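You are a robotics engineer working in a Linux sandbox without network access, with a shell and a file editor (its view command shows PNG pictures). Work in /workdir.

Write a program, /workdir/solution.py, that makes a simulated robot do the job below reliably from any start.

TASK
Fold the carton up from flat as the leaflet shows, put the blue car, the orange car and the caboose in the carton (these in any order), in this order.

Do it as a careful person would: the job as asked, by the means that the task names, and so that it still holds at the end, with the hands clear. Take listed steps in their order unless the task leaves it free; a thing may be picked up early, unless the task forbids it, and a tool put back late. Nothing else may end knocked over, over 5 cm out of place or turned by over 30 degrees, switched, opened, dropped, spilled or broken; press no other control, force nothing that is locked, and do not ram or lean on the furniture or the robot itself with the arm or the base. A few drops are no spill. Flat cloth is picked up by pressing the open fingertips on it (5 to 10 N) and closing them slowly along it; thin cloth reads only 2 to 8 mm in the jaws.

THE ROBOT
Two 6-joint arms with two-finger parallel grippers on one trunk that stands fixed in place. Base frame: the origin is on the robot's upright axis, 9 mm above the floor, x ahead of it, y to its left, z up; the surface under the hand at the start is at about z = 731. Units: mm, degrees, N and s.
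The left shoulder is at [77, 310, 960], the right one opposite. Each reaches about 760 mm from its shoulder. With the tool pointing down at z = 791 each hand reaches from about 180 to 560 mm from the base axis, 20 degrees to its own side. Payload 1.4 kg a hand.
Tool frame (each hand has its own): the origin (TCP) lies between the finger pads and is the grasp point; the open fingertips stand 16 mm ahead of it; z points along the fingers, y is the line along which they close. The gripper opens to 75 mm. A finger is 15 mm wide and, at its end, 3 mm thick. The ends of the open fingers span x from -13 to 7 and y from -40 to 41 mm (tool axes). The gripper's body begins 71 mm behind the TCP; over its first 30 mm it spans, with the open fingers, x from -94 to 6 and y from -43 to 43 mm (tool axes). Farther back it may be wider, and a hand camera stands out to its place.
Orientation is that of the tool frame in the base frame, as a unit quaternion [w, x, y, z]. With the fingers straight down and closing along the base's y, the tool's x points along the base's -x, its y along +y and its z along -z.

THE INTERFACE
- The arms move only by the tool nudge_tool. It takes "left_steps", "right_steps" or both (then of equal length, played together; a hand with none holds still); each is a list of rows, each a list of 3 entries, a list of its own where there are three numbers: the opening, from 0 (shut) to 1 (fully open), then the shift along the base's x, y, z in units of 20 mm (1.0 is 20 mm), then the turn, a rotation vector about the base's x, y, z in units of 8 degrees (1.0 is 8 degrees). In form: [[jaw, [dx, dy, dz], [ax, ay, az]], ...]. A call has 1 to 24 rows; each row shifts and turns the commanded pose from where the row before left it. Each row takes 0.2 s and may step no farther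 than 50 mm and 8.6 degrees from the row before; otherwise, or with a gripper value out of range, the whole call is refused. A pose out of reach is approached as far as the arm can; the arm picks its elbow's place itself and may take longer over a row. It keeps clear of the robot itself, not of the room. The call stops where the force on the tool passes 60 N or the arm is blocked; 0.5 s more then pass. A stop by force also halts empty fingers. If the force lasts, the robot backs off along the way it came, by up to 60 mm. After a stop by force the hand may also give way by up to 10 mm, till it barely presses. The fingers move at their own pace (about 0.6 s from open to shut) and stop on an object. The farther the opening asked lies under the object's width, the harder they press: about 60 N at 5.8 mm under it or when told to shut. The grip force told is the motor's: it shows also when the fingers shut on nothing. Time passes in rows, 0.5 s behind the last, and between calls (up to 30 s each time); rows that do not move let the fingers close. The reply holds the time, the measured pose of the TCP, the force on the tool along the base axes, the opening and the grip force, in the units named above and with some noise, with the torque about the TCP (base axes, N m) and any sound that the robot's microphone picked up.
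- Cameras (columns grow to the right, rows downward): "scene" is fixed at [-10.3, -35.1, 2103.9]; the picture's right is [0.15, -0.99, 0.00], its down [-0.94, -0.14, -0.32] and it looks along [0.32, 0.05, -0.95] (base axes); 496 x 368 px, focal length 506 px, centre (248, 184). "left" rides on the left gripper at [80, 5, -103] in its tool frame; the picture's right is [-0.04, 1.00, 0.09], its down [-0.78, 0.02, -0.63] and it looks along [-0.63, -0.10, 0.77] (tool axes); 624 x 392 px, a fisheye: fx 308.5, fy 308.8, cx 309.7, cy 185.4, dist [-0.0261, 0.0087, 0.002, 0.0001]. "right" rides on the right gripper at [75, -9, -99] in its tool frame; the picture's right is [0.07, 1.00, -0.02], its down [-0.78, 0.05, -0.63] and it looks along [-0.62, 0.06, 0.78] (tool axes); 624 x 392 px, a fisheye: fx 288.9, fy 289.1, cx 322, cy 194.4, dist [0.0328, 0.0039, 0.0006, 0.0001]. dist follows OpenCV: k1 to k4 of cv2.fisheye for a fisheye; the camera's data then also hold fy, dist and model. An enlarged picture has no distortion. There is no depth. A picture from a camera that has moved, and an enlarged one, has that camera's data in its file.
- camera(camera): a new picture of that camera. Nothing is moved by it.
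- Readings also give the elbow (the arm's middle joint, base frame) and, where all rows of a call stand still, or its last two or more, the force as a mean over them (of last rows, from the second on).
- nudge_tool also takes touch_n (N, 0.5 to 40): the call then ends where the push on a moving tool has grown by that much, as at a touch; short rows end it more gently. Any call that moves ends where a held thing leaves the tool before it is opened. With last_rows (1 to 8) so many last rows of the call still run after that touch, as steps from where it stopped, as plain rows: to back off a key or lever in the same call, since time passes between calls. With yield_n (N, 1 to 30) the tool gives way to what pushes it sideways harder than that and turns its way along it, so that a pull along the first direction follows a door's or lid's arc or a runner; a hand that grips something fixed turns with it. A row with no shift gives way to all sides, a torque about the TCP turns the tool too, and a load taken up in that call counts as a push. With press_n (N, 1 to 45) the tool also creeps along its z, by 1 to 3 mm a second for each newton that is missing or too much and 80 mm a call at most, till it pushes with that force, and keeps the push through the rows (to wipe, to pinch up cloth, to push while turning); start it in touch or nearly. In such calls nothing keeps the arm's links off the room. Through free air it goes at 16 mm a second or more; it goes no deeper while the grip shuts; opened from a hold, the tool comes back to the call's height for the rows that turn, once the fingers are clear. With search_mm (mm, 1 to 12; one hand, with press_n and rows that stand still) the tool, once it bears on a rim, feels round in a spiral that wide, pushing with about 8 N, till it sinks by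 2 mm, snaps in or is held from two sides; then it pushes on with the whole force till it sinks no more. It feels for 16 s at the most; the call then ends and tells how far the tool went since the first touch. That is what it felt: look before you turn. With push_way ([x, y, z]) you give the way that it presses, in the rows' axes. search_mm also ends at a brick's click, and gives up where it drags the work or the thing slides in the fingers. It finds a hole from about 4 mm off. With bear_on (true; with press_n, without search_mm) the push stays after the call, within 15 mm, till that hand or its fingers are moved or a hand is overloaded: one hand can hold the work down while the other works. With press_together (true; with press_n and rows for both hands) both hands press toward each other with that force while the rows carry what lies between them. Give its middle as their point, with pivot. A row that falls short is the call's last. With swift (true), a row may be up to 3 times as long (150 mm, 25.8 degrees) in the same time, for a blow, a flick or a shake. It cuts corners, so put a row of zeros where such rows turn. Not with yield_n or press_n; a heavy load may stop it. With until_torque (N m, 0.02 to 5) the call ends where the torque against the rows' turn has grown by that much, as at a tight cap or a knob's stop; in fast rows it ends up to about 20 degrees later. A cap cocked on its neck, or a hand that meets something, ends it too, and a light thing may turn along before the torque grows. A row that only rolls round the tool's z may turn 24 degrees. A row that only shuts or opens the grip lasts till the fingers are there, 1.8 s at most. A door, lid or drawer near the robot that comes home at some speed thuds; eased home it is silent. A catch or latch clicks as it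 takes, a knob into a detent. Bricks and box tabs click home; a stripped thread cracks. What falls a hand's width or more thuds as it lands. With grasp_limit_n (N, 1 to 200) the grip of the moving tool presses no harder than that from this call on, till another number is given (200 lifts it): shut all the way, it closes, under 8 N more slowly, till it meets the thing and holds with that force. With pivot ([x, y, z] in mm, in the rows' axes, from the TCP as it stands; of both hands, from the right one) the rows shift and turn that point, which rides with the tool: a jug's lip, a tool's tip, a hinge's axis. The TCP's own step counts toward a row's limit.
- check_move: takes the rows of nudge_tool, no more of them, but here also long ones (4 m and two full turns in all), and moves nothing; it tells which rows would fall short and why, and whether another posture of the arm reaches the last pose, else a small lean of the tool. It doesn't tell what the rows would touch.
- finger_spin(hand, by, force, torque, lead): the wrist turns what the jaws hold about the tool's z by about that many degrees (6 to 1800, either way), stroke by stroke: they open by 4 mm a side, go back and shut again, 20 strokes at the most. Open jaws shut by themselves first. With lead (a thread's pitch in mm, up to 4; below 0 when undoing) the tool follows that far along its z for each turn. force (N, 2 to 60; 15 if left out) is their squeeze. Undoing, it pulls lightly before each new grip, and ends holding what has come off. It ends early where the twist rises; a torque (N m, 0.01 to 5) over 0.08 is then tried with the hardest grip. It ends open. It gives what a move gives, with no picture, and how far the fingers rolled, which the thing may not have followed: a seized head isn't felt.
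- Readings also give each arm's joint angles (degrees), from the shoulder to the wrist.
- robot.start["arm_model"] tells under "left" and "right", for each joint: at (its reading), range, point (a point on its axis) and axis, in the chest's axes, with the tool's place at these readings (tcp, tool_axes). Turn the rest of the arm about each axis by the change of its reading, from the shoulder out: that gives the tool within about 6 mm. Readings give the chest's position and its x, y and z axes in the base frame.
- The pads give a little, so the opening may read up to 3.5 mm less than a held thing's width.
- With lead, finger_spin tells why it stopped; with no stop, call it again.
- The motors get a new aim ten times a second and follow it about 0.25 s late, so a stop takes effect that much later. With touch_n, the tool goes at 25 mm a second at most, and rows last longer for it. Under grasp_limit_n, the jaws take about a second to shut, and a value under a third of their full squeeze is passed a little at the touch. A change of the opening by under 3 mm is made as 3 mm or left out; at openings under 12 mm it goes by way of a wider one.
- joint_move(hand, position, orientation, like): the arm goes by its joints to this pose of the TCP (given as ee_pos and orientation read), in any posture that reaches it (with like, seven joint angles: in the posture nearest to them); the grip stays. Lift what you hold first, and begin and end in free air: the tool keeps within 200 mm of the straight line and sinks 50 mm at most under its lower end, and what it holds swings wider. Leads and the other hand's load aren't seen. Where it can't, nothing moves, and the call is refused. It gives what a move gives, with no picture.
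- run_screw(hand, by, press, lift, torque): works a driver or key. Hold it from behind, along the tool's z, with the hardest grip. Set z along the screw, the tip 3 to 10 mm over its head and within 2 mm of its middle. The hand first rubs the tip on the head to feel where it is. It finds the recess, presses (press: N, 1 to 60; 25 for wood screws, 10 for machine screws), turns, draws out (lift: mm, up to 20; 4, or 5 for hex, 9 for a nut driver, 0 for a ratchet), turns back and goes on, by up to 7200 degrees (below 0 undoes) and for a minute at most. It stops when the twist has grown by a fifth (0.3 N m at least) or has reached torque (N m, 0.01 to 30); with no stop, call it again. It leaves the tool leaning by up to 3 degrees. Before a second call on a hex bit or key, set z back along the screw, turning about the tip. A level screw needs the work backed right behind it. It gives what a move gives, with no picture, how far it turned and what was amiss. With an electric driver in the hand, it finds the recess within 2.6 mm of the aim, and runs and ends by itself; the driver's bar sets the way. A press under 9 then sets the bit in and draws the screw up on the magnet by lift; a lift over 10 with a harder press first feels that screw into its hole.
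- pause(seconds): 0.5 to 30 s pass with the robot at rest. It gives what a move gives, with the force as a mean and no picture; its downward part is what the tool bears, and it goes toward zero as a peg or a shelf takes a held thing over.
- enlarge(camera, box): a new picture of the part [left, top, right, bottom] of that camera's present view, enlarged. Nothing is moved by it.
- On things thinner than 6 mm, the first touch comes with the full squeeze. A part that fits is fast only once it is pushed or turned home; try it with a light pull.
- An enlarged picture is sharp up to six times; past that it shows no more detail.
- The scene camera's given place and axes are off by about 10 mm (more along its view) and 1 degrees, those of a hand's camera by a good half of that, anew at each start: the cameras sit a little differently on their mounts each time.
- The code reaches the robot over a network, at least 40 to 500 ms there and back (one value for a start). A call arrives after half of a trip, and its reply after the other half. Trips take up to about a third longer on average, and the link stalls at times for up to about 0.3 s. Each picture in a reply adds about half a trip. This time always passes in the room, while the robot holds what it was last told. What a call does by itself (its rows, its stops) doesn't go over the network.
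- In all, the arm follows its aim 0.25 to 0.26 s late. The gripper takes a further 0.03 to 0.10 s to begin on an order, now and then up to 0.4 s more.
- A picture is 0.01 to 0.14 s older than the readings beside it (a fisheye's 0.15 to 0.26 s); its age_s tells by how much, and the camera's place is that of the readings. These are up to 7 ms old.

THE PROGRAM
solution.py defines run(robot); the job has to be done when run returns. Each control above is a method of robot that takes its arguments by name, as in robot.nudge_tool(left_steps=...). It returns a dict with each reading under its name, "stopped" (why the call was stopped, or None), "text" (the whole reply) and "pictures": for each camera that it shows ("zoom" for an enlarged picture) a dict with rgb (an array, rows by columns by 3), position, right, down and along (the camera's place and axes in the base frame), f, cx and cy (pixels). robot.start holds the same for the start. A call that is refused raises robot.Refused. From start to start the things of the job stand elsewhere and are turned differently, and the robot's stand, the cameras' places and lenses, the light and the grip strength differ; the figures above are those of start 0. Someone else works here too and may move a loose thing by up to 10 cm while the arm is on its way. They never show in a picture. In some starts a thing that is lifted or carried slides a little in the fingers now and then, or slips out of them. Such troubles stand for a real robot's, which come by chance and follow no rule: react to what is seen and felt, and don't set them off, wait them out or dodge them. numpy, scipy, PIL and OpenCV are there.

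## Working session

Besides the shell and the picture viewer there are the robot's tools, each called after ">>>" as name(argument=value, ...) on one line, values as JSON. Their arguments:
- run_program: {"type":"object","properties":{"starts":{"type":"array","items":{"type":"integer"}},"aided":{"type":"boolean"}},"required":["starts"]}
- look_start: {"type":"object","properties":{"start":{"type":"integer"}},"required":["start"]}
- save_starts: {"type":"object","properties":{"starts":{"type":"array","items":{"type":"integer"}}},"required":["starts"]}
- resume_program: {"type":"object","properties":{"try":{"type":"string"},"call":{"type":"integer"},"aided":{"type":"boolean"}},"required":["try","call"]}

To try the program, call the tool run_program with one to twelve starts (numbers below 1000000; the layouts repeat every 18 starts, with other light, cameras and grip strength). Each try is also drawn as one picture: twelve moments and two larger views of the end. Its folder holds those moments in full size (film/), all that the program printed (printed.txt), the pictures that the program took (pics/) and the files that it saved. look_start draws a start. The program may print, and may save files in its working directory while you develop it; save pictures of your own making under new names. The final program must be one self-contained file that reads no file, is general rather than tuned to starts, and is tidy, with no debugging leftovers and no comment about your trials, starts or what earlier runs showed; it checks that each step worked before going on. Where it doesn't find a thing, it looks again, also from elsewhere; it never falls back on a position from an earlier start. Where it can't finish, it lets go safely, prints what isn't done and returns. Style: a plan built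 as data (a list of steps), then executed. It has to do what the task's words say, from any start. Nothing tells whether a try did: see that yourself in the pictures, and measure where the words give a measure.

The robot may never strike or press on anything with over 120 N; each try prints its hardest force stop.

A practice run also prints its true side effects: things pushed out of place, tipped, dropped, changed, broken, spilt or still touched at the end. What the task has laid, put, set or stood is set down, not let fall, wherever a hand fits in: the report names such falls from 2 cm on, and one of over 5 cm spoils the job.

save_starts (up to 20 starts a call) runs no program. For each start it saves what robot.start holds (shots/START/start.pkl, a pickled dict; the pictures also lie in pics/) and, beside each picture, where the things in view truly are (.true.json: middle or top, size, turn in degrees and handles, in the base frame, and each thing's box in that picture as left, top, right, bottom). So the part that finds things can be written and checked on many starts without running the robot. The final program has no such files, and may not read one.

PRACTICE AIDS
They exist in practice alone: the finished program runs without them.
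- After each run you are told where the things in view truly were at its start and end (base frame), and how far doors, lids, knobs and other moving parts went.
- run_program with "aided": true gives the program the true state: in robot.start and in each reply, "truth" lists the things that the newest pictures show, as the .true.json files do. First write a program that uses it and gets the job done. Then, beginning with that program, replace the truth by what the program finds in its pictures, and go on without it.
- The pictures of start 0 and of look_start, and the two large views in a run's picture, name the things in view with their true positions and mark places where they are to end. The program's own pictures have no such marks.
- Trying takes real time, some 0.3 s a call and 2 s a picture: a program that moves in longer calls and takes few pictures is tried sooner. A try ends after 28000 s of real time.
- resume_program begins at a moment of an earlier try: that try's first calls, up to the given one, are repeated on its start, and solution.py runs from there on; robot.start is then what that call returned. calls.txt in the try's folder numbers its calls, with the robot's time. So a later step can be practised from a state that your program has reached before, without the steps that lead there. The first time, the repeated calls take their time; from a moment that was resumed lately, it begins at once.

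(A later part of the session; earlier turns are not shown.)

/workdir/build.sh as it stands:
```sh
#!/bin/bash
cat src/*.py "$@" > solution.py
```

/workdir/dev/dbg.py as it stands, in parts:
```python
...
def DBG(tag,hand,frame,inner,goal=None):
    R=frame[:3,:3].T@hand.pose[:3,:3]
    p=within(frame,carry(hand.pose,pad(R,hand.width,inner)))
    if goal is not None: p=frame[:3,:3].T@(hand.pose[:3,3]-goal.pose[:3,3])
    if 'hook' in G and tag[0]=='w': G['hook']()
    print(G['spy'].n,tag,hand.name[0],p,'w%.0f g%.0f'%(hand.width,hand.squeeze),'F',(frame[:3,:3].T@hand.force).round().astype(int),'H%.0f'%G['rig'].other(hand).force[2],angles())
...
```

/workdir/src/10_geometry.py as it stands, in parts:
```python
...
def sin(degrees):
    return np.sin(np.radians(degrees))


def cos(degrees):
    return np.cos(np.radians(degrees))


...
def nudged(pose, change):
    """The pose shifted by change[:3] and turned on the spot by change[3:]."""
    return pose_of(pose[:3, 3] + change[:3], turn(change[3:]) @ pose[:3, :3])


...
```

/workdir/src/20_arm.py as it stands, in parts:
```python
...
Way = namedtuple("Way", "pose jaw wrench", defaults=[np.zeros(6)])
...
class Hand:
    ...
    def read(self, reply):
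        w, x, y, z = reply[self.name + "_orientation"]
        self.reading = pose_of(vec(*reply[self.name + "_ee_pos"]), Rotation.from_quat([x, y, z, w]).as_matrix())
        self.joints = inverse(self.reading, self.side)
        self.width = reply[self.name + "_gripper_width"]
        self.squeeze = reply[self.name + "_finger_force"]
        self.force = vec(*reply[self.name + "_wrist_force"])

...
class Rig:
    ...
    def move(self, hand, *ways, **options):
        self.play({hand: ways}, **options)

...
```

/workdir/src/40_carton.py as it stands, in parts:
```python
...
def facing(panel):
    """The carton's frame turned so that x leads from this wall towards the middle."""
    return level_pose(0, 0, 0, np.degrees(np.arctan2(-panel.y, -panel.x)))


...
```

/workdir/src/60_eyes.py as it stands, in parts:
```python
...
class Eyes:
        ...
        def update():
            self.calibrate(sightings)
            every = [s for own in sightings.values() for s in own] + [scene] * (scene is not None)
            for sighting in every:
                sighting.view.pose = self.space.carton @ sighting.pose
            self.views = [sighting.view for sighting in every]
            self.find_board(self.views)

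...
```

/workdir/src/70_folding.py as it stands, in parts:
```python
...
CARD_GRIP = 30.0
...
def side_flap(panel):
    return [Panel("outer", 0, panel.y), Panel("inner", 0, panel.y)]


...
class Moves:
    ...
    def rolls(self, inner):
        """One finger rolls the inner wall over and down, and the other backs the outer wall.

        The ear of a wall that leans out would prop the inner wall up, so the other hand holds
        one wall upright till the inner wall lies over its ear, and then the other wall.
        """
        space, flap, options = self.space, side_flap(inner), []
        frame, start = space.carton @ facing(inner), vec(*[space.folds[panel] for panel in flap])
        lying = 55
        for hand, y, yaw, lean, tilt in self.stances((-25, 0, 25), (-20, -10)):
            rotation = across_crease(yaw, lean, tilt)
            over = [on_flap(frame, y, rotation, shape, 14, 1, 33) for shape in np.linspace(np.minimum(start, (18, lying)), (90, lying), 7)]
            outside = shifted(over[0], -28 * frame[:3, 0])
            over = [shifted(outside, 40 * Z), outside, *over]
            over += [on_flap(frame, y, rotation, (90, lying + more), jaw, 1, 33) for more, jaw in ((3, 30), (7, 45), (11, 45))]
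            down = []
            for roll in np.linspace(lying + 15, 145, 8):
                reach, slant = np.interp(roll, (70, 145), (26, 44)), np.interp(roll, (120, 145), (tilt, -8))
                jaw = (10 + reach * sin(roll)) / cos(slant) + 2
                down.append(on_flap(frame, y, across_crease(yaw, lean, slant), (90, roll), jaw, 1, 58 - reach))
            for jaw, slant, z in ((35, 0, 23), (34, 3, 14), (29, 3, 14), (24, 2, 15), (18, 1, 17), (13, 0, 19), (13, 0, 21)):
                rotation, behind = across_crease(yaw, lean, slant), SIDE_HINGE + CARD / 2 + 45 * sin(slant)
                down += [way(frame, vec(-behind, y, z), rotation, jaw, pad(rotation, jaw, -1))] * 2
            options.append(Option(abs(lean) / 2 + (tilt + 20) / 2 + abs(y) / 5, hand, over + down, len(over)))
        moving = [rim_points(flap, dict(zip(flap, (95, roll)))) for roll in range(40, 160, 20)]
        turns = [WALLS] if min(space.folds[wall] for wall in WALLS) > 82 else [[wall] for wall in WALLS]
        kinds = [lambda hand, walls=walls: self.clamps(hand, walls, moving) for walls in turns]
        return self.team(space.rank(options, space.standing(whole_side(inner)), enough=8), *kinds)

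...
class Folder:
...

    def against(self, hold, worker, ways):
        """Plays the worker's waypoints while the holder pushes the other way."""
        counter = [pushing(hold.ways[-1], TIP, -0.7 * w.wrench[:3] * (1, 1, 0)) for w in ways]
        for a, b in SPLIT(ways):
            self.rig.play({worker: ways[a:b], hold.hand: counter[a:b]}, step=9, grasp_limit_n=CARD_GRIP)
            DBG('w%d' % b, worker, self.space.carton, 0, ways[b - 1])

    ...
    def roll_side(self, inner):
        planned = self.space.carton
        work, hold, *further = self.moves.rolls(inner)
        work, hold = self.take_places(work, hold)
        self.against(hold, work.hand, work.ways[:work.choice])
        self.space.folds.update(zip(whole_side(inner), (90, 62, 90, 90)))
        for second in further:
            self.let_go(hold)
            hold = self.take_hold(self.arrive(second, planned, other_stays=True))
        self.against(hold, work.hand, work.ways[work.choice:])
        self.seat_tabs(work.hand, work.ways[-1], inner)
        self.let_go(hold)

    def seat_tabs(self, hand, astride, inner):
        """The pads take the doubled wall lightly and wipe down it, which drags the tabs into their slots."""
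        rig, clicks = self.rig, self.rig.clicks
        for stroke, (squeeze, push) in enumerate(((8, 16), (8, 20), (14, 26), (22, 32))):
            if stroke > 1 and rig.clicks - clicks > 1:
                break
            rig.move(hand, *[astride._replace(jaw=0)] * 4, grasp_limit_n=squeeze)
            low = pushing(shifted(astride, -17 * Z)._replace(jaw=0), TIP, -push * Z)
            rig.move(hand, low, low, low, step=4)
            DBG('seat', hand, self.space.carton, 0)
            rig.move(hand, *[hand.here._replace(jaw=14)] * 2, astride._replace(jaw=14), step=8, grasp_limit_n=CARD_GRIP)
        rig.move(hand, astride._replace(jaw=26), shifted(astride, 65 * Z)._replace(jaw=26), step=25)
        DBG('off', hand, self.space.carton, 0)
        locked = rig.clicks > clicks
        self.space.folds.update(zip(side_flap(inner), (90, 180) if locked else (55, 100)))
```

```bash
cd /workdir
python3 - <<'EOF'
p='src/70_folding.py'; s=open(p).read()
s=s.replace("((3, 30), (7, 45), (11, 45))","((2, 40), (4, 62), (8, 62))")
s=s.replace("jaw = (10 + reach * sin(roll)) / cos(slant) + 2","jaw = (10 + reach * sin(roll)) / cos(slant) + np.interp(roll, (70, 95), (16, 2))")
s=s.replace("((35, 0, 23), (34, 3, 14), (29, 3, 14), (24, 2, 15), (18, 1, 17), (13, 0, 19), (13, 0, 21))","((36, 2, 23), (37, 7, 12), (32, 7, 12), (27, 7, 15), (22, 6, 18), (17, 4, 22), (13, 0, 27))")
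a=s.index('    def seat_tabs')
s=s[:a]+'''    def seat_tabs(self, hand, astride, inner):
        """The pads take the doubled wall lightly and wipe down it, which drags the tabs into their slots."""
        rig, clicks, crease = self.rig, self.rig.clicks, (self.space.carton @ facing(inner))[:3, 1]

        def lowered(depth, tilt, jaw):
            shift = -depth * Z - np.cross(crease, Z) * 25 * sin(tilt)
            return Way(nudged(astride.pose, np.r_[shift, tilt * crease]), jaw)

        for squeeze in (8, 10, 10, 13, 13, 16, 19):
            last = rig.clicks > clicks
            rig.move(hand, *[lowered(0, 0, 0)] * 4, lowered(10, 0, 0), lowered(17, -6, 0), lowered(23, -7, 0),
                     step=3, grasp_limit_n=squeeze)
            DBG('seat', hand, self.space.carton, 0)
            rig.move(hand, hand.here, hand.here)
            rig.move(hand, *[lowered(14, 5, 17)] * 2, lowered(0, 0, 14), step=4, grasp_limit_n=6)
            DBG('up', hand, self.space.carton, 0)
            if last:
                break
        rig.move(hand, lowered(0, 0, 26), lowered(0, 0, 26), lowered(-60, 0, 26), step=25, grasp_limit_n=CARD_GRIP)
        DBG('off', hand, self.space.carton, 0)
        locked = rig.clicks > clicks
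        self.space.folds.update(zip(side_flap(inner), (90, 180) if locked else (55, 100)))
'''
s=s.replace("    def against(self, hold, worker, ways):","    def against(self, hold, worker, ways, squeeze=CARD_GRIP):").replace("step=9, grasp_limit_n=CARD_GRIP)","step=9, grasp_limit_n=squeeze)").replace("work.ways[work.choice:])\n","work.ways[work.choice:], squeeze=12)\n")
open(p,'w').write(s)
EOF
./build.sh dev/dbg.py dev/state.py dev/t1.py
```

```text
(no output)
```

>>> resume_program(try="051_start0", call=242, aided=true)

```text
start 0: the program ran to its end; ended at 644 s after 109 calls; force stops 0; side effects: none; picture: runs/054_start0/film.png
truly, at the start (base frame, mm): carton middle [407.0, 32.0, 741.0], turned -93.0 degrees; blue car middle [557.0, -308.0, 764.0], turned -135.0 degrees; carton inside top [411.0, 32.0, 743.0], turned -93.0 degrees; orange car middle [407.0, -367.0, 762.0], turned 41.0 degrees; caboose middle [376.0, 389.0, 768.0], turned -83.0 degrees; carton right front ear middle [288.0, -106.0, 741.0], turned to -0.0 degrees (shut 90.0, open 0.0); carton right wall top middle [397.0, -143.0, 741.0], turned to 0.0 degrees (shut 90.0, open 0.0); carton right inner wall middle [395.0, -177.0, 741.0], turned to 0.0 degrees (shut 90.0, open 0.0); carton right outer wall middle [399.0, -109.0, 741.0], turned to 0.0 degrees (shut 90.0, open 0.0); carton front wall middle [295.0, 38.0, 741.0], turned to -0.0 degrees (shut 90.0, open 0.0); carton left inner wall middle [419.0, 240.0, 741.0], turned to 0.0 degrees (shut 90.0, open 0.0); carton right back ear middle [509.0, -119.0, 741.0], turned to -0.0 degrees (shut 90.0, open 0.0); stock box kit board middle [403.0, 30.0, 735.0], turned -82.0 degrees; carton left front ear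 middle [305.0, 183.0, 741.0], turned to -0.0 degrees (shut 90.0, open 0.0); carton left wall top middle [417.0, 207.0, 741.0], turned to -0.0 degrees (shut 90.0, open 0.0); carton left outer wall middle [415.0, 173.0, 741.0], turned to 0.0 degrees (shut 90.0, open 0.0)
truly, at the end (base frame, mm): carton middle [403.0, 28.0, 741.0], turned -95.0 degrees; blue car middle [557.0, -308.0, 764.0], turned -135.0 degrees; carton inside top [407.0, 28.0, 743.0], turned -95.0 degrees; orange car middle [407.0, -367.0, 762.0], turned 41.0 degrees; caboose middle [375.0, 389.0, 768.0], turned -83.0 degrees; carton right inner wall middle [387.0, -152.0, 802.0], turned to 0.4 degrees (shut 90.0, open 0.0); carton left wall top middle [412.0, 135.0, 804.0], turned to 69.7 degrees (shut 90.0, open 0.0); carton right back ear middle [437.0, -85.0, 770.0], turned to 86.5 degrees (shut 90.0, open 0.0); carton right front ear middle [345.0, -84.0, 774.0], turned to 76.3 degrees (shut 90.0, open 0.0); carton left front ear middle [365.0, 139.0, 774.0], turned to 89.6 degrees (shut 90.0, open 0.0); carton right wall top middle [388.0, -138.0, 772.0], turned to 39.2 degrees (shut 90.0, open 0.0); carton right outer wall middle [391.0, -110.0, 755.0], turned to 26.6 degrees (shut 90.0, open 0.0); carton front wall middle [319.0, 35.0, 772.0], turned to 84.6 degrees (shut 90.0, open 0.0); carton left inner wall middle [412.0, 130.0, 775.0], turned to 106.9 degrees (shut 90.0, open 0.0); carton left outer wall middle [412.0, 139.0, 772.0], turned to 89.7 degrees (shut 90.0, open 0.0); carton back wall middle [484.0, 21.0, 772.0], turned to 90.4 degrees (shut 90.0, open 0.0)
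truly, parts that move: carton right front ear turns from 90 (shut) to 0 (open) degrees: -0 at the start, -0 to 80.9 on the way, 76.3 at the end; carton right wall top turns from 90 (shut) to 0 (open) degrees: 0 at the start, 0 to 40 on the way, 39.2 at the end; carton right inner wall turns from 90 (shut) to 0 (open) degrees: 0 at the start, 0 to 2.7 on the way, 0.4 at the end; carton right outer wall turns from 90 (shut) to 0 (open) degrees: 0 at the start, 0 to 33.9 on the way, 26.6 at the end; carton front wall turns from 90 (shut) to 0 (open) degrees: -0 at the start, -0 to 86.4 on the way, 84.6 at the end; carton left inner wall turns from 90 (shut) to 0 (open) degrees: 0 at the start, 0 to 108.9 on the way, 106.9 at the end; carton right back ear turns from 90 (shut) to 0 (open) degrees: -0 at the start, -0 to 99.6 on the way, 86.5 at the end; carton left front ear turns from 90 (shut) to 0 (open) degrees: -0 at the start, -0 to 102.6 on the way, 89.6 at the end
405, 28, 741, -95)
287 seat l [ -2.  100.5  12.9] w19 g14 F [ 0  3 25] H21 liw=85 lwt=83 rfe=77
289 up l [ -0.8 103.2  19. ] w20 g3 F [ 3 -2 -7] H20 liw=88 lwt=80 c=(405, 28, 743, -95)
290 seat l [ -2.1 101.   10.7] w18 g13 F [ 4  2 19] H21 liw=93 lwt=77 c=(405, 28, 741, -95)
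292 up l [ -1.5 104.2  18.6] w16 g3 F [ 8 -4 -7] H22 liw=99 lwt=73 row=31 c=(405, 28, 744, -95)
293 seat l [ -2.5 104.8  10.3] w11 g19 F [ 0  0 21] H21 liw=109 low=90 lwt=70 c=(405, 28, 741, -95)
295 up l [ -1.2 105.7  20.1] w13 g0 F [ 7 -2 -3] H20 lwt=69
296 off l [  1.2 104.2  79.4] w26 g0 F [ 5 -2 -4] H20 
302 t545 LOOK [84, 89, 90, 90, 77, 84, 31, 90, 178, 33] fw=84 lwt=70
== Panel(kind='inner', x=0, y=-1)
  -> l cost 13 [-84.  70.  15.] z [  0. -10.] x [-0.  1.]
309 hold l [-4.2  1.7 -1.6] w5 g1 F [ 0  1 13] H-3 bw=88 fw=86 rbe=82 row=24 c=(403, 28, 741, -95)
  -> r cost 0 [  -0. -240.   34.] z [ 0. 19.] x [-1.  0.]
315 w4 r [ 0.7  2.9 -0.7] w14 g0 F [ 0  0 -4] H15 fw=85 liw=108 riw=3 row=29 rwt=40
316 w8 r [-0.6  3.2  0.8] w14 g0 F [-6 -3  1] H11 fw=86 rfe=76 riw=0 row=21 rwt=39
317 w12 r [-1.4  2.6 -0.1] w62 g0 F [ 5  2 -1] H15 row=24
318 w4 r [-2.4 -2.9 -1.2] w48 g0 F [-7 -4  1] H14 row=25
319 w8 r [ 1.3 -0.2  0.3] w38 g0 F [-6 -4  1] H15 fw=85 rbe=85 row=26
320 w12 r [0.7 2.5 2. ] w38 g0 F [-6 -7  1] H15 rbe=86
321 w16 r [-2.1  0.4 -1.9] w28 g0 F [ 6  5 -3] H14 
322 w20 r [-2.2 -2.  -2. ] w16 g0 F [ 7  6 -3] H15 rbe=85
323 w22 r [-1.8 -2.9 -1.9] w12 g0 F [ 7  6 -3] H16 rbe=86
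324 seat r [ -4.3 -98.4  13.1] w4 g12 F [ 3  1 15] H15 rbe=96
326 up r [  -1.6 -108.8   24.9] w13 g0 F [ 6  6 -1] H14 rbe=88
327 seat r [ -2.3 -94.1  17. ] w5 g13 F [ 0  0 20] H15 rbe=98
329 up r [  -0.2 -108.3   25.3] w13 g0 F [ 5  6 -3] H14 rbe=88
330 seat r [ -1.6 -94.6  16.4] w5 g14 F [ 1  0 20] H13 rbe=98
332 up r [  -1.  -109.    24.7] w13 g0 F [ 6  5 -3] H12 rbe=88
333 seat r [ -2.  -93.2  18.3] w5 g18 F [ 0  0 25] H11 rbe=100
335 up r [  -1.5 -108.7   25. ] w13 g0 F [ 6  5 -2] H12 rbe=88
336 seat r [ -2.7 -92.9  17.4] w5 g15 F [-1  0 22] H13 rbe=100
338 up r [  -0.5 -108.5   24.6] w13 g0 F [ 7  5 -3] H13 rbe=88
339 seat r [ -3.  -94.3  18.8] w5 g20 F [ 0 -1 26] H10 liw=107 rbe=99
341 up r [  -1.2 -109.4   24.5] w13 g0 F [ 6  6 -2] H13 rbe=88
342 seat r [ -2.8 -94.7  18.6] w5 g20 F [ 1 -1 27] H12 rbe=99
344 up r [  -0.1 -109.3   24.8] w12 g0 F [ 7  6 -3] H13 rbe=88
345 off r [   3.8 -105.6   80.7] w26 g0 F [ 1  1 -3] H14 
351 t643 LOOK [85, 90, 90, 90, 76, 86, 27, 90, 177, 40] bw=90 rbe=86 row=27
```

```bash
cd /workdir; head -c -2900 runs/054_start0/printed.txt
```

```text
== Panel(kind='inner', x=0, y=1)
  -> r cost 12 [-91. -55.  15.] z [ 0. 10.] x [-0. -1.]
252 hold r [-0.9 -3.1 -2.3] w5 g1 F [-3 -2 15] H-4 bw=59 fw=85 lbe=78 lfe=81 low=39 lwt=33 rbe=81 rfe=79 row=32 rwt=33 c=(407, 27, 741, -95)
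  -> l cost 0 [ -0. 240.  34.] z [  0. -19.] x [-1. -0.]
258 w4 l [-1.9 -2.9 -3.6] w14 g0 F [ 2  0 -4] H14 
259 w8 l [-2.4 -2.2 -1.7] w14 g0 F [-4  2 -1] H15 lbe=90 lfe=88 liw=3 low=79 lwt=44 row=33
260 w12 l [-2.5 -3.8  1.9] w62 g0 F [-1  0  5] H15 lbe=102 liw=7 low=81 lwt=64
  -> r cost 21 [ 97. -70.  16.] z [ 0. 19.] x [ 0.  -0.9]
268 hold r [-6.2 -3.3 -8.3] w6 g9 F [-2 -2 20] H4 bw=87 fw=79 lbe=89 liw=8 low=80 row=31 c=(406, 27, 741, -95)
269 w4 l [-2.3 -2.8  1.9] w50 g1 F [0 1 7] H21 lbe=90 lfe=103 liw=12 low=89 lwt=77 rbe=82
270 w8 l [-2.9 -2.4  1.1] w35 g2 F [-2  1  5] H21 bw=88 fw=86 lfe=90 liw=41 lwt=98 row=25
271 w12 l [-2.5 -2.5  2.3] w35 g1 F [-1  1  5] H20 liw=57 low=90 lwt=99
272 w16 l [-2.1 -4.1 -1.2] w30 g8 F [ 3 -2  2] H21 lfe=91 liw=65 lwt=95 row=26
273 w20 l [-1.2 -5.1 -5.8] w26 g10 F [ 7 -5 -6] H22 lfe=90 liw=67 low=89 c=(406, 28, 742, -95)
274 w22 l [-0.8 -3.4 -4.3] w22 g9 F [ 3 -1 -4] H22 row=27 c=(406, 28, 741, -95)
275 seat l [-1.7 99.5 14.7] w22 g12 F [ 0  2 23] H20 rbe=83
277 up l [ -0.2 102.4  22.3] w21 g20 F [ 9 -3 -4] H20 fw=85 liw=71 lwt=92 row=28
278 seat l [-1.8 99.3 13.5] w22 g11 F [ 0  2 21] H20 
28
```

```bash
cd /workdir && wc -l src/*.py dev/*.py && cat build.sh
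```

```text
   101 src/10_geometry.py
   244 src/20_arm.py
   148 src/30_vision.py
   103 src/40_carton.py
   151 src/50_space.py
   109 src/60_eyes.py
   400 src/70_folding.py
    56 dev/c10.py
    64 dev/c7.py
    63 dev/dbg.py
    22 dev/e1.py
     4 dev/e10.py
    24 dev/e11.py
    27 dev/e12.py
    15 dev/e2.py
    27 dev/e3.py
    36 dev/e4.py
    37 dev/e5.py
    31 dev/e6.py
    72 dev/e7.py
    19 dev/e8.py
    25 dev/e9.py
     6 dev/ff.py
    25 dev/kin.py
    68 dev/lib0.py
     1 dev/state.py
    32 dev/t1.py
    22 dev/t2.py
    36 dev/t3.py
    14 dev/t4.py
  1982 total
#!/bin/bash
cat src/*.py "$@" > solution.py
```

```bash
cd /workdir && cat src/10_geometry.py src/20_arm.py
```

```text
"""Folds a roll-end carton up from its flat blank and packs three model cars into it.

Units are mm, N and degrees (joint vectors: radians). A pose is a 4 x 4 matrix.
The carton's frame lies under the middle of its floor: x towards the back wall,
y towards the left side wall, z up from the mat.
"""
import re
from collections import namedtuple
from itertools import permutations, product

import cv2
import numpy as np
from scipy.optimize import least_squares
from scipy.spatial.distance import cdist
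from scipy.spatial.transform import Rotation

X, Y, Z = np.eye(3)


class Trouble(Exception):
    """A step can't go on as it was planned."""


class NoRoom(Trouble):
    """The hands can't get at the work where it lies."""


# ---------------------------------------------------------------- geometry

def vec(*values):
    return np.array(values, float)


def sin(degrees):
    return np.sin(np.radians(degrees))


def cos(degrees):
    return np.cos(np.radians(degrees))


def norm(vectors):
    return np.linalg.norm(vectors, axis=-1)


def unit(vectors):
    return vectors / (norm(vectors)[..., None] + 1e-12)


def turn(axis, degrees=1.0):
    return Rotation.from_rotvec(np.radians(np.multiply(axis, degrees))).as_matrix()


def turn_vector(rotation):
    return np.degrees(Rotation.from_matrix(rotation).as_rotvec())


def pose_of(position, rotation=np.eye(3)):
    pose = np.zeros(np.shape(position)[:-1] + (4, 4))
    pose[..., :3, :3], pose[..., :3, 3], pose[..., 3, 3] = rotation, position, 1
    return pose


def level_pose(x, y, z, yaw):
    return pose_of(vec(x, y, z), turn(Z, yaw))


def yaw_of(pose):
    return np.degrees(np.arctan2(pose[1, 0], pose[0, 0]))


def carry(pose, points):
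    """Points given in the pose's frame, in the frame outside it."""
    return points @ pose[:3, :3].T + pose[:3, 3]


def within(pose, points):
    """Points given outside, in the pose's own frame."""
    return (points - pose[:3, 3]) @ pose[:3, :3]


def nudged(pose, change):
    """The pose shifted by change[:3] and turned on the spot by change[3:]."""
    return pose_of(pose[:3, 3] + change[:3], turn(change[3:]) @ pose[:3, :3])


def change_between(first, second):
    return np.r_[second[:3, 3] - first[:3, 3], turn_vector(second[:3, :3] @ first[:3, :3].T)]


def box_distance(points, low, high):
    """Signed distance of points from a box that lies along the axes."""
    beyond = np.maximum(np.subtract(low, points), points - high)
    return norm(np.maximum(beyond, 0)) + np.minimum(beyond.max(-1), 0)


def downward(yaw=0.0, ahead=0.0, left=0.0):
    """Fingers down and turned by yaw, then pointed so many degrees towards +x and +y."""
    return turn(vec(left, -ahead, 0)) @ turn(Z, yaw) @ np.diag([-1.0, 1.0, -1.0])


# ---------------------------------------------------------------- the arms

SHOULDER = vec(60, 300, 960)
SHOULDER_OFFSET = 20.0
LINKS = vec(264.0, 252.24, 74.0)
ELBOW_CRANK = np.radians(13.76)
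WRIST_TO_TCP = vec(44.0, 0, 166.3)
JOINT_LOW = np.radians([-140, -80, 26, -87, -85, -116])
JOINT_HIGH = np.radians([140, 115, 165, 87, 85, 116])
JOINT_STIFFNESS = vec(350, 350, 350, 17, 14, 11.5) * 1000
FULL_JAW = 75.0
TIP = vec(1.5, 0, 16)

# Balls (x, y, z, radius) that fill the hand, in the tool's frame; a finger's y counts from its pad.
FINGER_BALLS = np.array([
    (1.5, 0, 12, 5), (1, 0, 3, 6), (-9, 0, 1, 5), (0, 2, -10, 7), (-18, 1, -12, 6),
    (-3, 6, -26, 10), (-30, 3, -26, 8), (-6, 10, -46, 14), (-46, 6, -46, 14)], float)
FINGER_CORNERS = np.array([
    (7, 0, 16), (7, 3, 16), (-4, 0, 16), (-4, 3, 16), (7, 7, -6), (-26, 4, -6), (7, 23, -44), (-64, 0, -44),
    (7, 23, -71), (7, 0, -71), (-85, 0, -71)], float)
FINGER_RIDGES = vec(((7, 3, 16), (7, 10, -20)), ((-4, 3, 16), (-40, 4, -20)))
PALM_CORNERS = np.array(list(product((-94, 6), (-50, 0, 50), (-62, -90))), float)
HAND_BALLS = np.array([
    (-16, 22, -78, 24), (-16, -22, -78, 24), (-72, 22, -78, 24), (-72, -22, -78, 24),
    (-44, 0, -115, 32), (-44, 0, -165, 36), (87, 0, -116, 20), (55, 0, -112, 9), (22, 0, -108, 9)], float)


def axis_turns(axis, angles):
    """Rotation matrices about the x, y or z axis (0, 1, 2) for an array of radians."""
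    a, b = (axis + 1) % 3, (axis + 2) % 3
    result = np.zeros(np.shape(angles) + (3, 3))
    result[..., axis, axis] = 1
    result[..., a, a] = result[..., b, b] = np.cos(angles)
    result[..., b, a], result[..., a, b] = np.sin(angles), -np.sin(angles)
    return result


def forward(joints, side):
    """Tool poses, and a point and the axis of each joint, for joint vectors."""
    heading = axis_turns(2, joints[..., 0])
    outward, across = heading[..., 0], heading[..., 1]
    pitch = np.cumsum(joints[..., 1:4], -1) - (0, ELBOW_CRANK, 0)
    points = [SHOULDER * (1, side, 1) + 0 * outward]
    points.append(points[0] + SHOULDER_OFFSET * outward)
    for k, length in enumerate(LINKS):
        angle = pitch[..., k, None]
        points.append(points[-1] + length * (np.sin(angle) * outward + np.cos(angle) * Z))
    wrist = heading @ axis_turns(1, pitch[..., 2])
    tool = wrist @ axis_turns(0, joints[..., 4]) @ axis_turns(2, joints[..., 5])
    axes = [heading[..., 2], across, across, across, wrist[..., 0], tool[..., 2]]
    pose = pose_of(points[-1] + tool @ WRIST_TO_TCP, tool)
    return pose, np.stack(points + points[-1:], -2), np.stack(axes, -2)


def inverse(poses, side):
    """Joint vectors for tool poses; beyond the reach the elbow comes out straight."""
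    tool = poses[..., :3, :3]
    wrist = poses[..., :3, 3] - tool @ WRIST_TO_TCP - SHOULDER * (1, side, 1)
    heading = np.arctan2(wrist[..., 1], wrist[..., 0])
    local = axis_turns(2, -heading) @ tool
    pitch = np.arctan2(local[..., 0, 2], local[..., 2, 2]) % (2 * np.pi)
    swing = -np.arcsin(np.clip(local[..., 1, 2], -1, 1))
    roll = np.arctan2(local[..., 1, 0], local[..., 1, 1])
    out = norm(wrist[..., :2]) - SHOULDER_OFFSET - LINKS[2] * np.sin(pitch)
    up = wrist[..., 2] - LINKS[2] * np.cos(pitch)
    upper, fore = LINKS[:2]
    bend = np.arccos(np.clip((out**2 + up**2 - upper**2 - fore**2) / (2 * upper * fore), -1, 1))
    lift = np.arctan2(out, up) - np.arctan2(fore * np.sin(bend), upper + fore * np.cos(bend))
    elbow = bend + ELBOW_CRANK
    return np.stack([heading, lift, elbow, pitch - lift - elbow, swing, roll], -1)


def arm_balls(joints, jaws, side):
    """Centres (poses x balls x 3) and radii of balls that fill fingers, hand and forearm."""
    poses, points, axes = forward(joints, side)
    balls = np.vstack([FINGER_BALLS, FINGER_BALLS * (1, -1, 1, 1), HAND_BALLS])
    slide = np.repeat([0.5, -0.5, 0], [len(FINGER_BALLS)] * 2 + [len(HAND_BALLS)])
    local = balls[:, :3] + np.multiply.outer(np.outer(jaws, slide), Y)
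    hand = local @ poses[:, :3, :3].transpose(0, 2, 1) + poses[:, None, :3, 3]
    elbow, wrist = points[:, 2], points[:, 3]
    motor = 0.85 * points[:, 4] + 0.15 * wrist - 68 * axes[:, 4]
    arm = [motor] + [wrist + share * (elbow - wrist) for share in np.linspace(0, 1, 6)]
    return np.concatenate([hand, np.stack(arm, 1)], 1), np.r_[balls[:, 3], 40, 51, 36, 33, 33, 36, 58]


# A waypoint: the tool's true pose, its opening, and the force and torque that it is to exert there.
Way = namedtuple("Way", "pose jaw wrench", defaults=[np.zeros(6)])


def way(frame, point, rotation, jaw, at=TIP, force=(0, 0, 0)):
    """Puts the tool's point `at` on a point, pushing there with a force; all in the given frame."""
    bare = Way(frame @ pose_of(point - rotation @ at, rotation), jaw)
    return pushing(bare, at, frame[:3, :3] @ force)


def pushing(waypoint, at, force):
    lever = waypoint.pose[:3, :3] @ at
    return waypoint._replace(wrench=waypoint.wrench + np.r_[force, np.cross(lever, force)])


def shifted(waypoint, shift):
    return Way(pose_of(waypoint.pose[:3, 3] + shift, waypoint.pose[:3, :3]), waypoint.jaw)


class Hand:
    """One arm: what it reads, what it was told, and how its readings differ from the truth."""

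    JOINTS, MOUNT, BASE, SAG = slice(0, 6), slice(6, 12), slice(12, 18), 18
    USUAL_ERRORS = np.r_[np.zeros(18), 2.0]
    ERROR_SPREAD = vec(1, 1.2, 2, 2.5, 2.5, 3.5, 6, 6, 6, 0.7, 0.7, 0.7, 7, 7, 7, 0.7, 1, 0.5, 1.5)

    def __init__(self, name, side, reply):
        self.name, self.side = name, side
        self.errors = self.USUAL_ERRORS.copy()
        self.load = None
        self.read(reply)
        self.command, self.jaw = self.reading, min(self.width, FULL_JAW)
        self.goal = self.here

    def read(self, reply):
        w, x, y, z = reply[self.name + "_orientation"]
        self.reading = pose_of(vec(*reply[self.name + "_ee_pos"]), Rotation.from_quat([x, y, z, w]).as_matrix())
        self.joints = inverse(self.reading, self.side)
        self.width = reply[self.name + "_gripper_width"]
        self.squeeze = reply[self.name + "_finger_force"]
        self.force = vec(*reply[self.name + "_wrist_force"])

    def joint_errors(self, joints, errors):
        result = np.zeros_like(joints) + errors[self.JOINTS]
        pitch = np.cumsum(joints[..., 1:4], -1)[..., 1:] - (ELBOW_CRANK, 0)
        result[..., 2] += errors[self.SAG] * (np.sin(pitch) @ LINKS[1:] - 240) / 300
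        return np.radians(result)

    def true_pose(self, joints, errors=None):
        errors = self.errors if errors is None else errors
        return nudged(forward(joints + self.joint_errors(joints, errors), self.side)[0], errors[self.BASE])

    def camera_pose(self, view, errors=None):
        errors = self.errors if errors is None else errors
        return self.true_pose(view.joints, errors) @ nudged(view.mount, errors[self.MOUNT])

    @property
    def pose(self):
        return self.true_pose(self.joints)

    @property
    def here(self):
        return Way(self.pose, self.jaw)

    def solve(self, ways):
        """Joint readings at the waypoints, and the commands that make the soft joints push as asked."""
        poses, base = np.array([w.pose for w in ways]), self.errors[self.BASE]
        joints = inverse(pose_of(poses[:, :3, 3] - base[:3], turn(-base[3:]) @ poses[:, :3, :3]), self.side)
        joints -= self.joint_errors(joints, self.errors)
        tools, points, axes = forward(joints, self.side)
        wrench = np.array([w.wrench for w in ways])[:, None]
        torque = np.cross(tools[:, None, :3, 3] - points, wrench[..., :3]) + wrench[..., 3:]
        return joints, joints + (torque * axes).sum(-1) / JOINT_STIFFNESS

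    def postures(self, ways):
        """The joints at the waypoints as read, as commanded and as they truly stand."""
        return *self.solve(ways), inverse(np.array([w.pose for w in ways]), self.side)


class Rig:
    """The robot: turns waypoints into rows of nudge_tool and takes pictures."""

    ROWS_PER_CALL = 24

    def __init__(self, robot):
        self.robot = robot
        self.left, self.right = Hand("left", 1, robot.start), Hand("right", -1, robot.start)
        self.hands = [self.left, self.right]
        self.clicks = 0

    def other(self, hand):
        return self.right if hand is self.left else self.left

    def rows(self, paths, step, swing):
        """Rows for hands that pass their waypoints together, the waypoint of each row, and the last commands."""
        poses = {hand: [hand.command, *forward(hand.solve(ways)[1], hand.side)[0]] for hand, ways in paths.items()}
        rows, aims = {hand: [] for hand in paths}, []
        for k in range(min(map(len, paths.values()))):
            changes = {hand: change_between(*poses[hand][k:k + 2]) for hand in paths}
            count = int(max(max(norm(c[:3]) / step, norm(c[3:]) / swing) for c in changes.values())) + 1
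            aims += [k] * count
            for hand, change in changes.items():
                jaw = float(np.clip(paths[hand][k].jaw / FULL_JAW, 0, 1))
                rows[hand] += [[jaw, (change[:3] / count / 20).tolist(), (change[3:] / count / 8).tolist()]] * count
        return rows, aims, {hand: poses[hand][-1] for hand in paths}

    def play(self, paths, step=40.0, swing=8.0, **options):
        """Moves through the waypoints, at most step mm and swing degrees in a row."""
        rows, aims, ends = self.rows(paths, step, swing)
        for first in range(0, len(aims), self.ROWS_PER_CALL):
            batch = {hand: hand_rows[first:first + self.ROWS_PER_CALL] for hand, hand_rows in rows.items()}
            reply = self.robot.nudge_tool(**{hand.name + "_steps": batch[hand] for hand in batch}, **options)
            self.clicks += reply["text"].count("click")
            for hand in self.hands:
                hand.read(reply)
            for hand in batch:
                hand.jaw = batch[hand][-1][0] * FULL_JAW
            if reply["stopped"] or "out of reach" in reply["text"]:
                return self.pick_up_after(reply, paths, aims[first:], dict(options, step=step, swing=swing))
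        for hand, end in ends.items():
            hand.command, hand.goal = end, paths[hand][-1]

    def pick_up_after(self, reply, paths, aims, options):
        """A stop lets both arms go slack. If it was only card slipping off a pad, the move goes on."""
        for hand in self.hands:
            hand.command = hand.reading
        slipped = re.search(r"row (\d+).*left the tool", reply["text"])
        if not slipped or any(hand.load for hand in paths):
            for hand in self.hands:
                hand.goal = hand.here
            raise Trouble(reply["stopped"] or "a pose was out of reach")
        passed = aims[min(int(slipped[1]), len(aims) - 1)]
        count = min(map(len, paths.values()))
        self.play({hand: paths.get(hand, [hand.goal] * count)[passed:] for hand in self.hands}, **options)

    def move(self, hand, *ways, **options):
        self.play({hand: ways}, **options)

    def settle(self, hand, goal, tolerance=1.5):
        """In free air: takes out what the soft joints have left of the way to the goal."""
        for _ in range(3):
            hand.command = hand.reading
            if norm(change_between(hand.pose, goal.pose) * (1, 1, 0.5, 1, 1, 0.5)) < tolerance:
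                break
            self.move(hand, goal, goal, step=10)

    def hand_view(self, hand):
        view = View(self.robot.camera(camera=hand.name)["pictures"][hand.name])
        view.joints, view.mount = hand.joints, np.linalg.inv(hand.reading) @ view.told
        view.pose = hand.camera_pose(view)
        for sign in (1, -1):
            view.hide(carry(hand.pose, (FINGER_CORNERS + hand.width / 2 * Y) * (1, sign, 1)), 12)
        view.hide(carry(hand.pose, PALM_CORNERS), 12)
        return view

    def scene_view(self):
        return View(self.robot.camera(camera="scene")["pictures"]["scene"])
```

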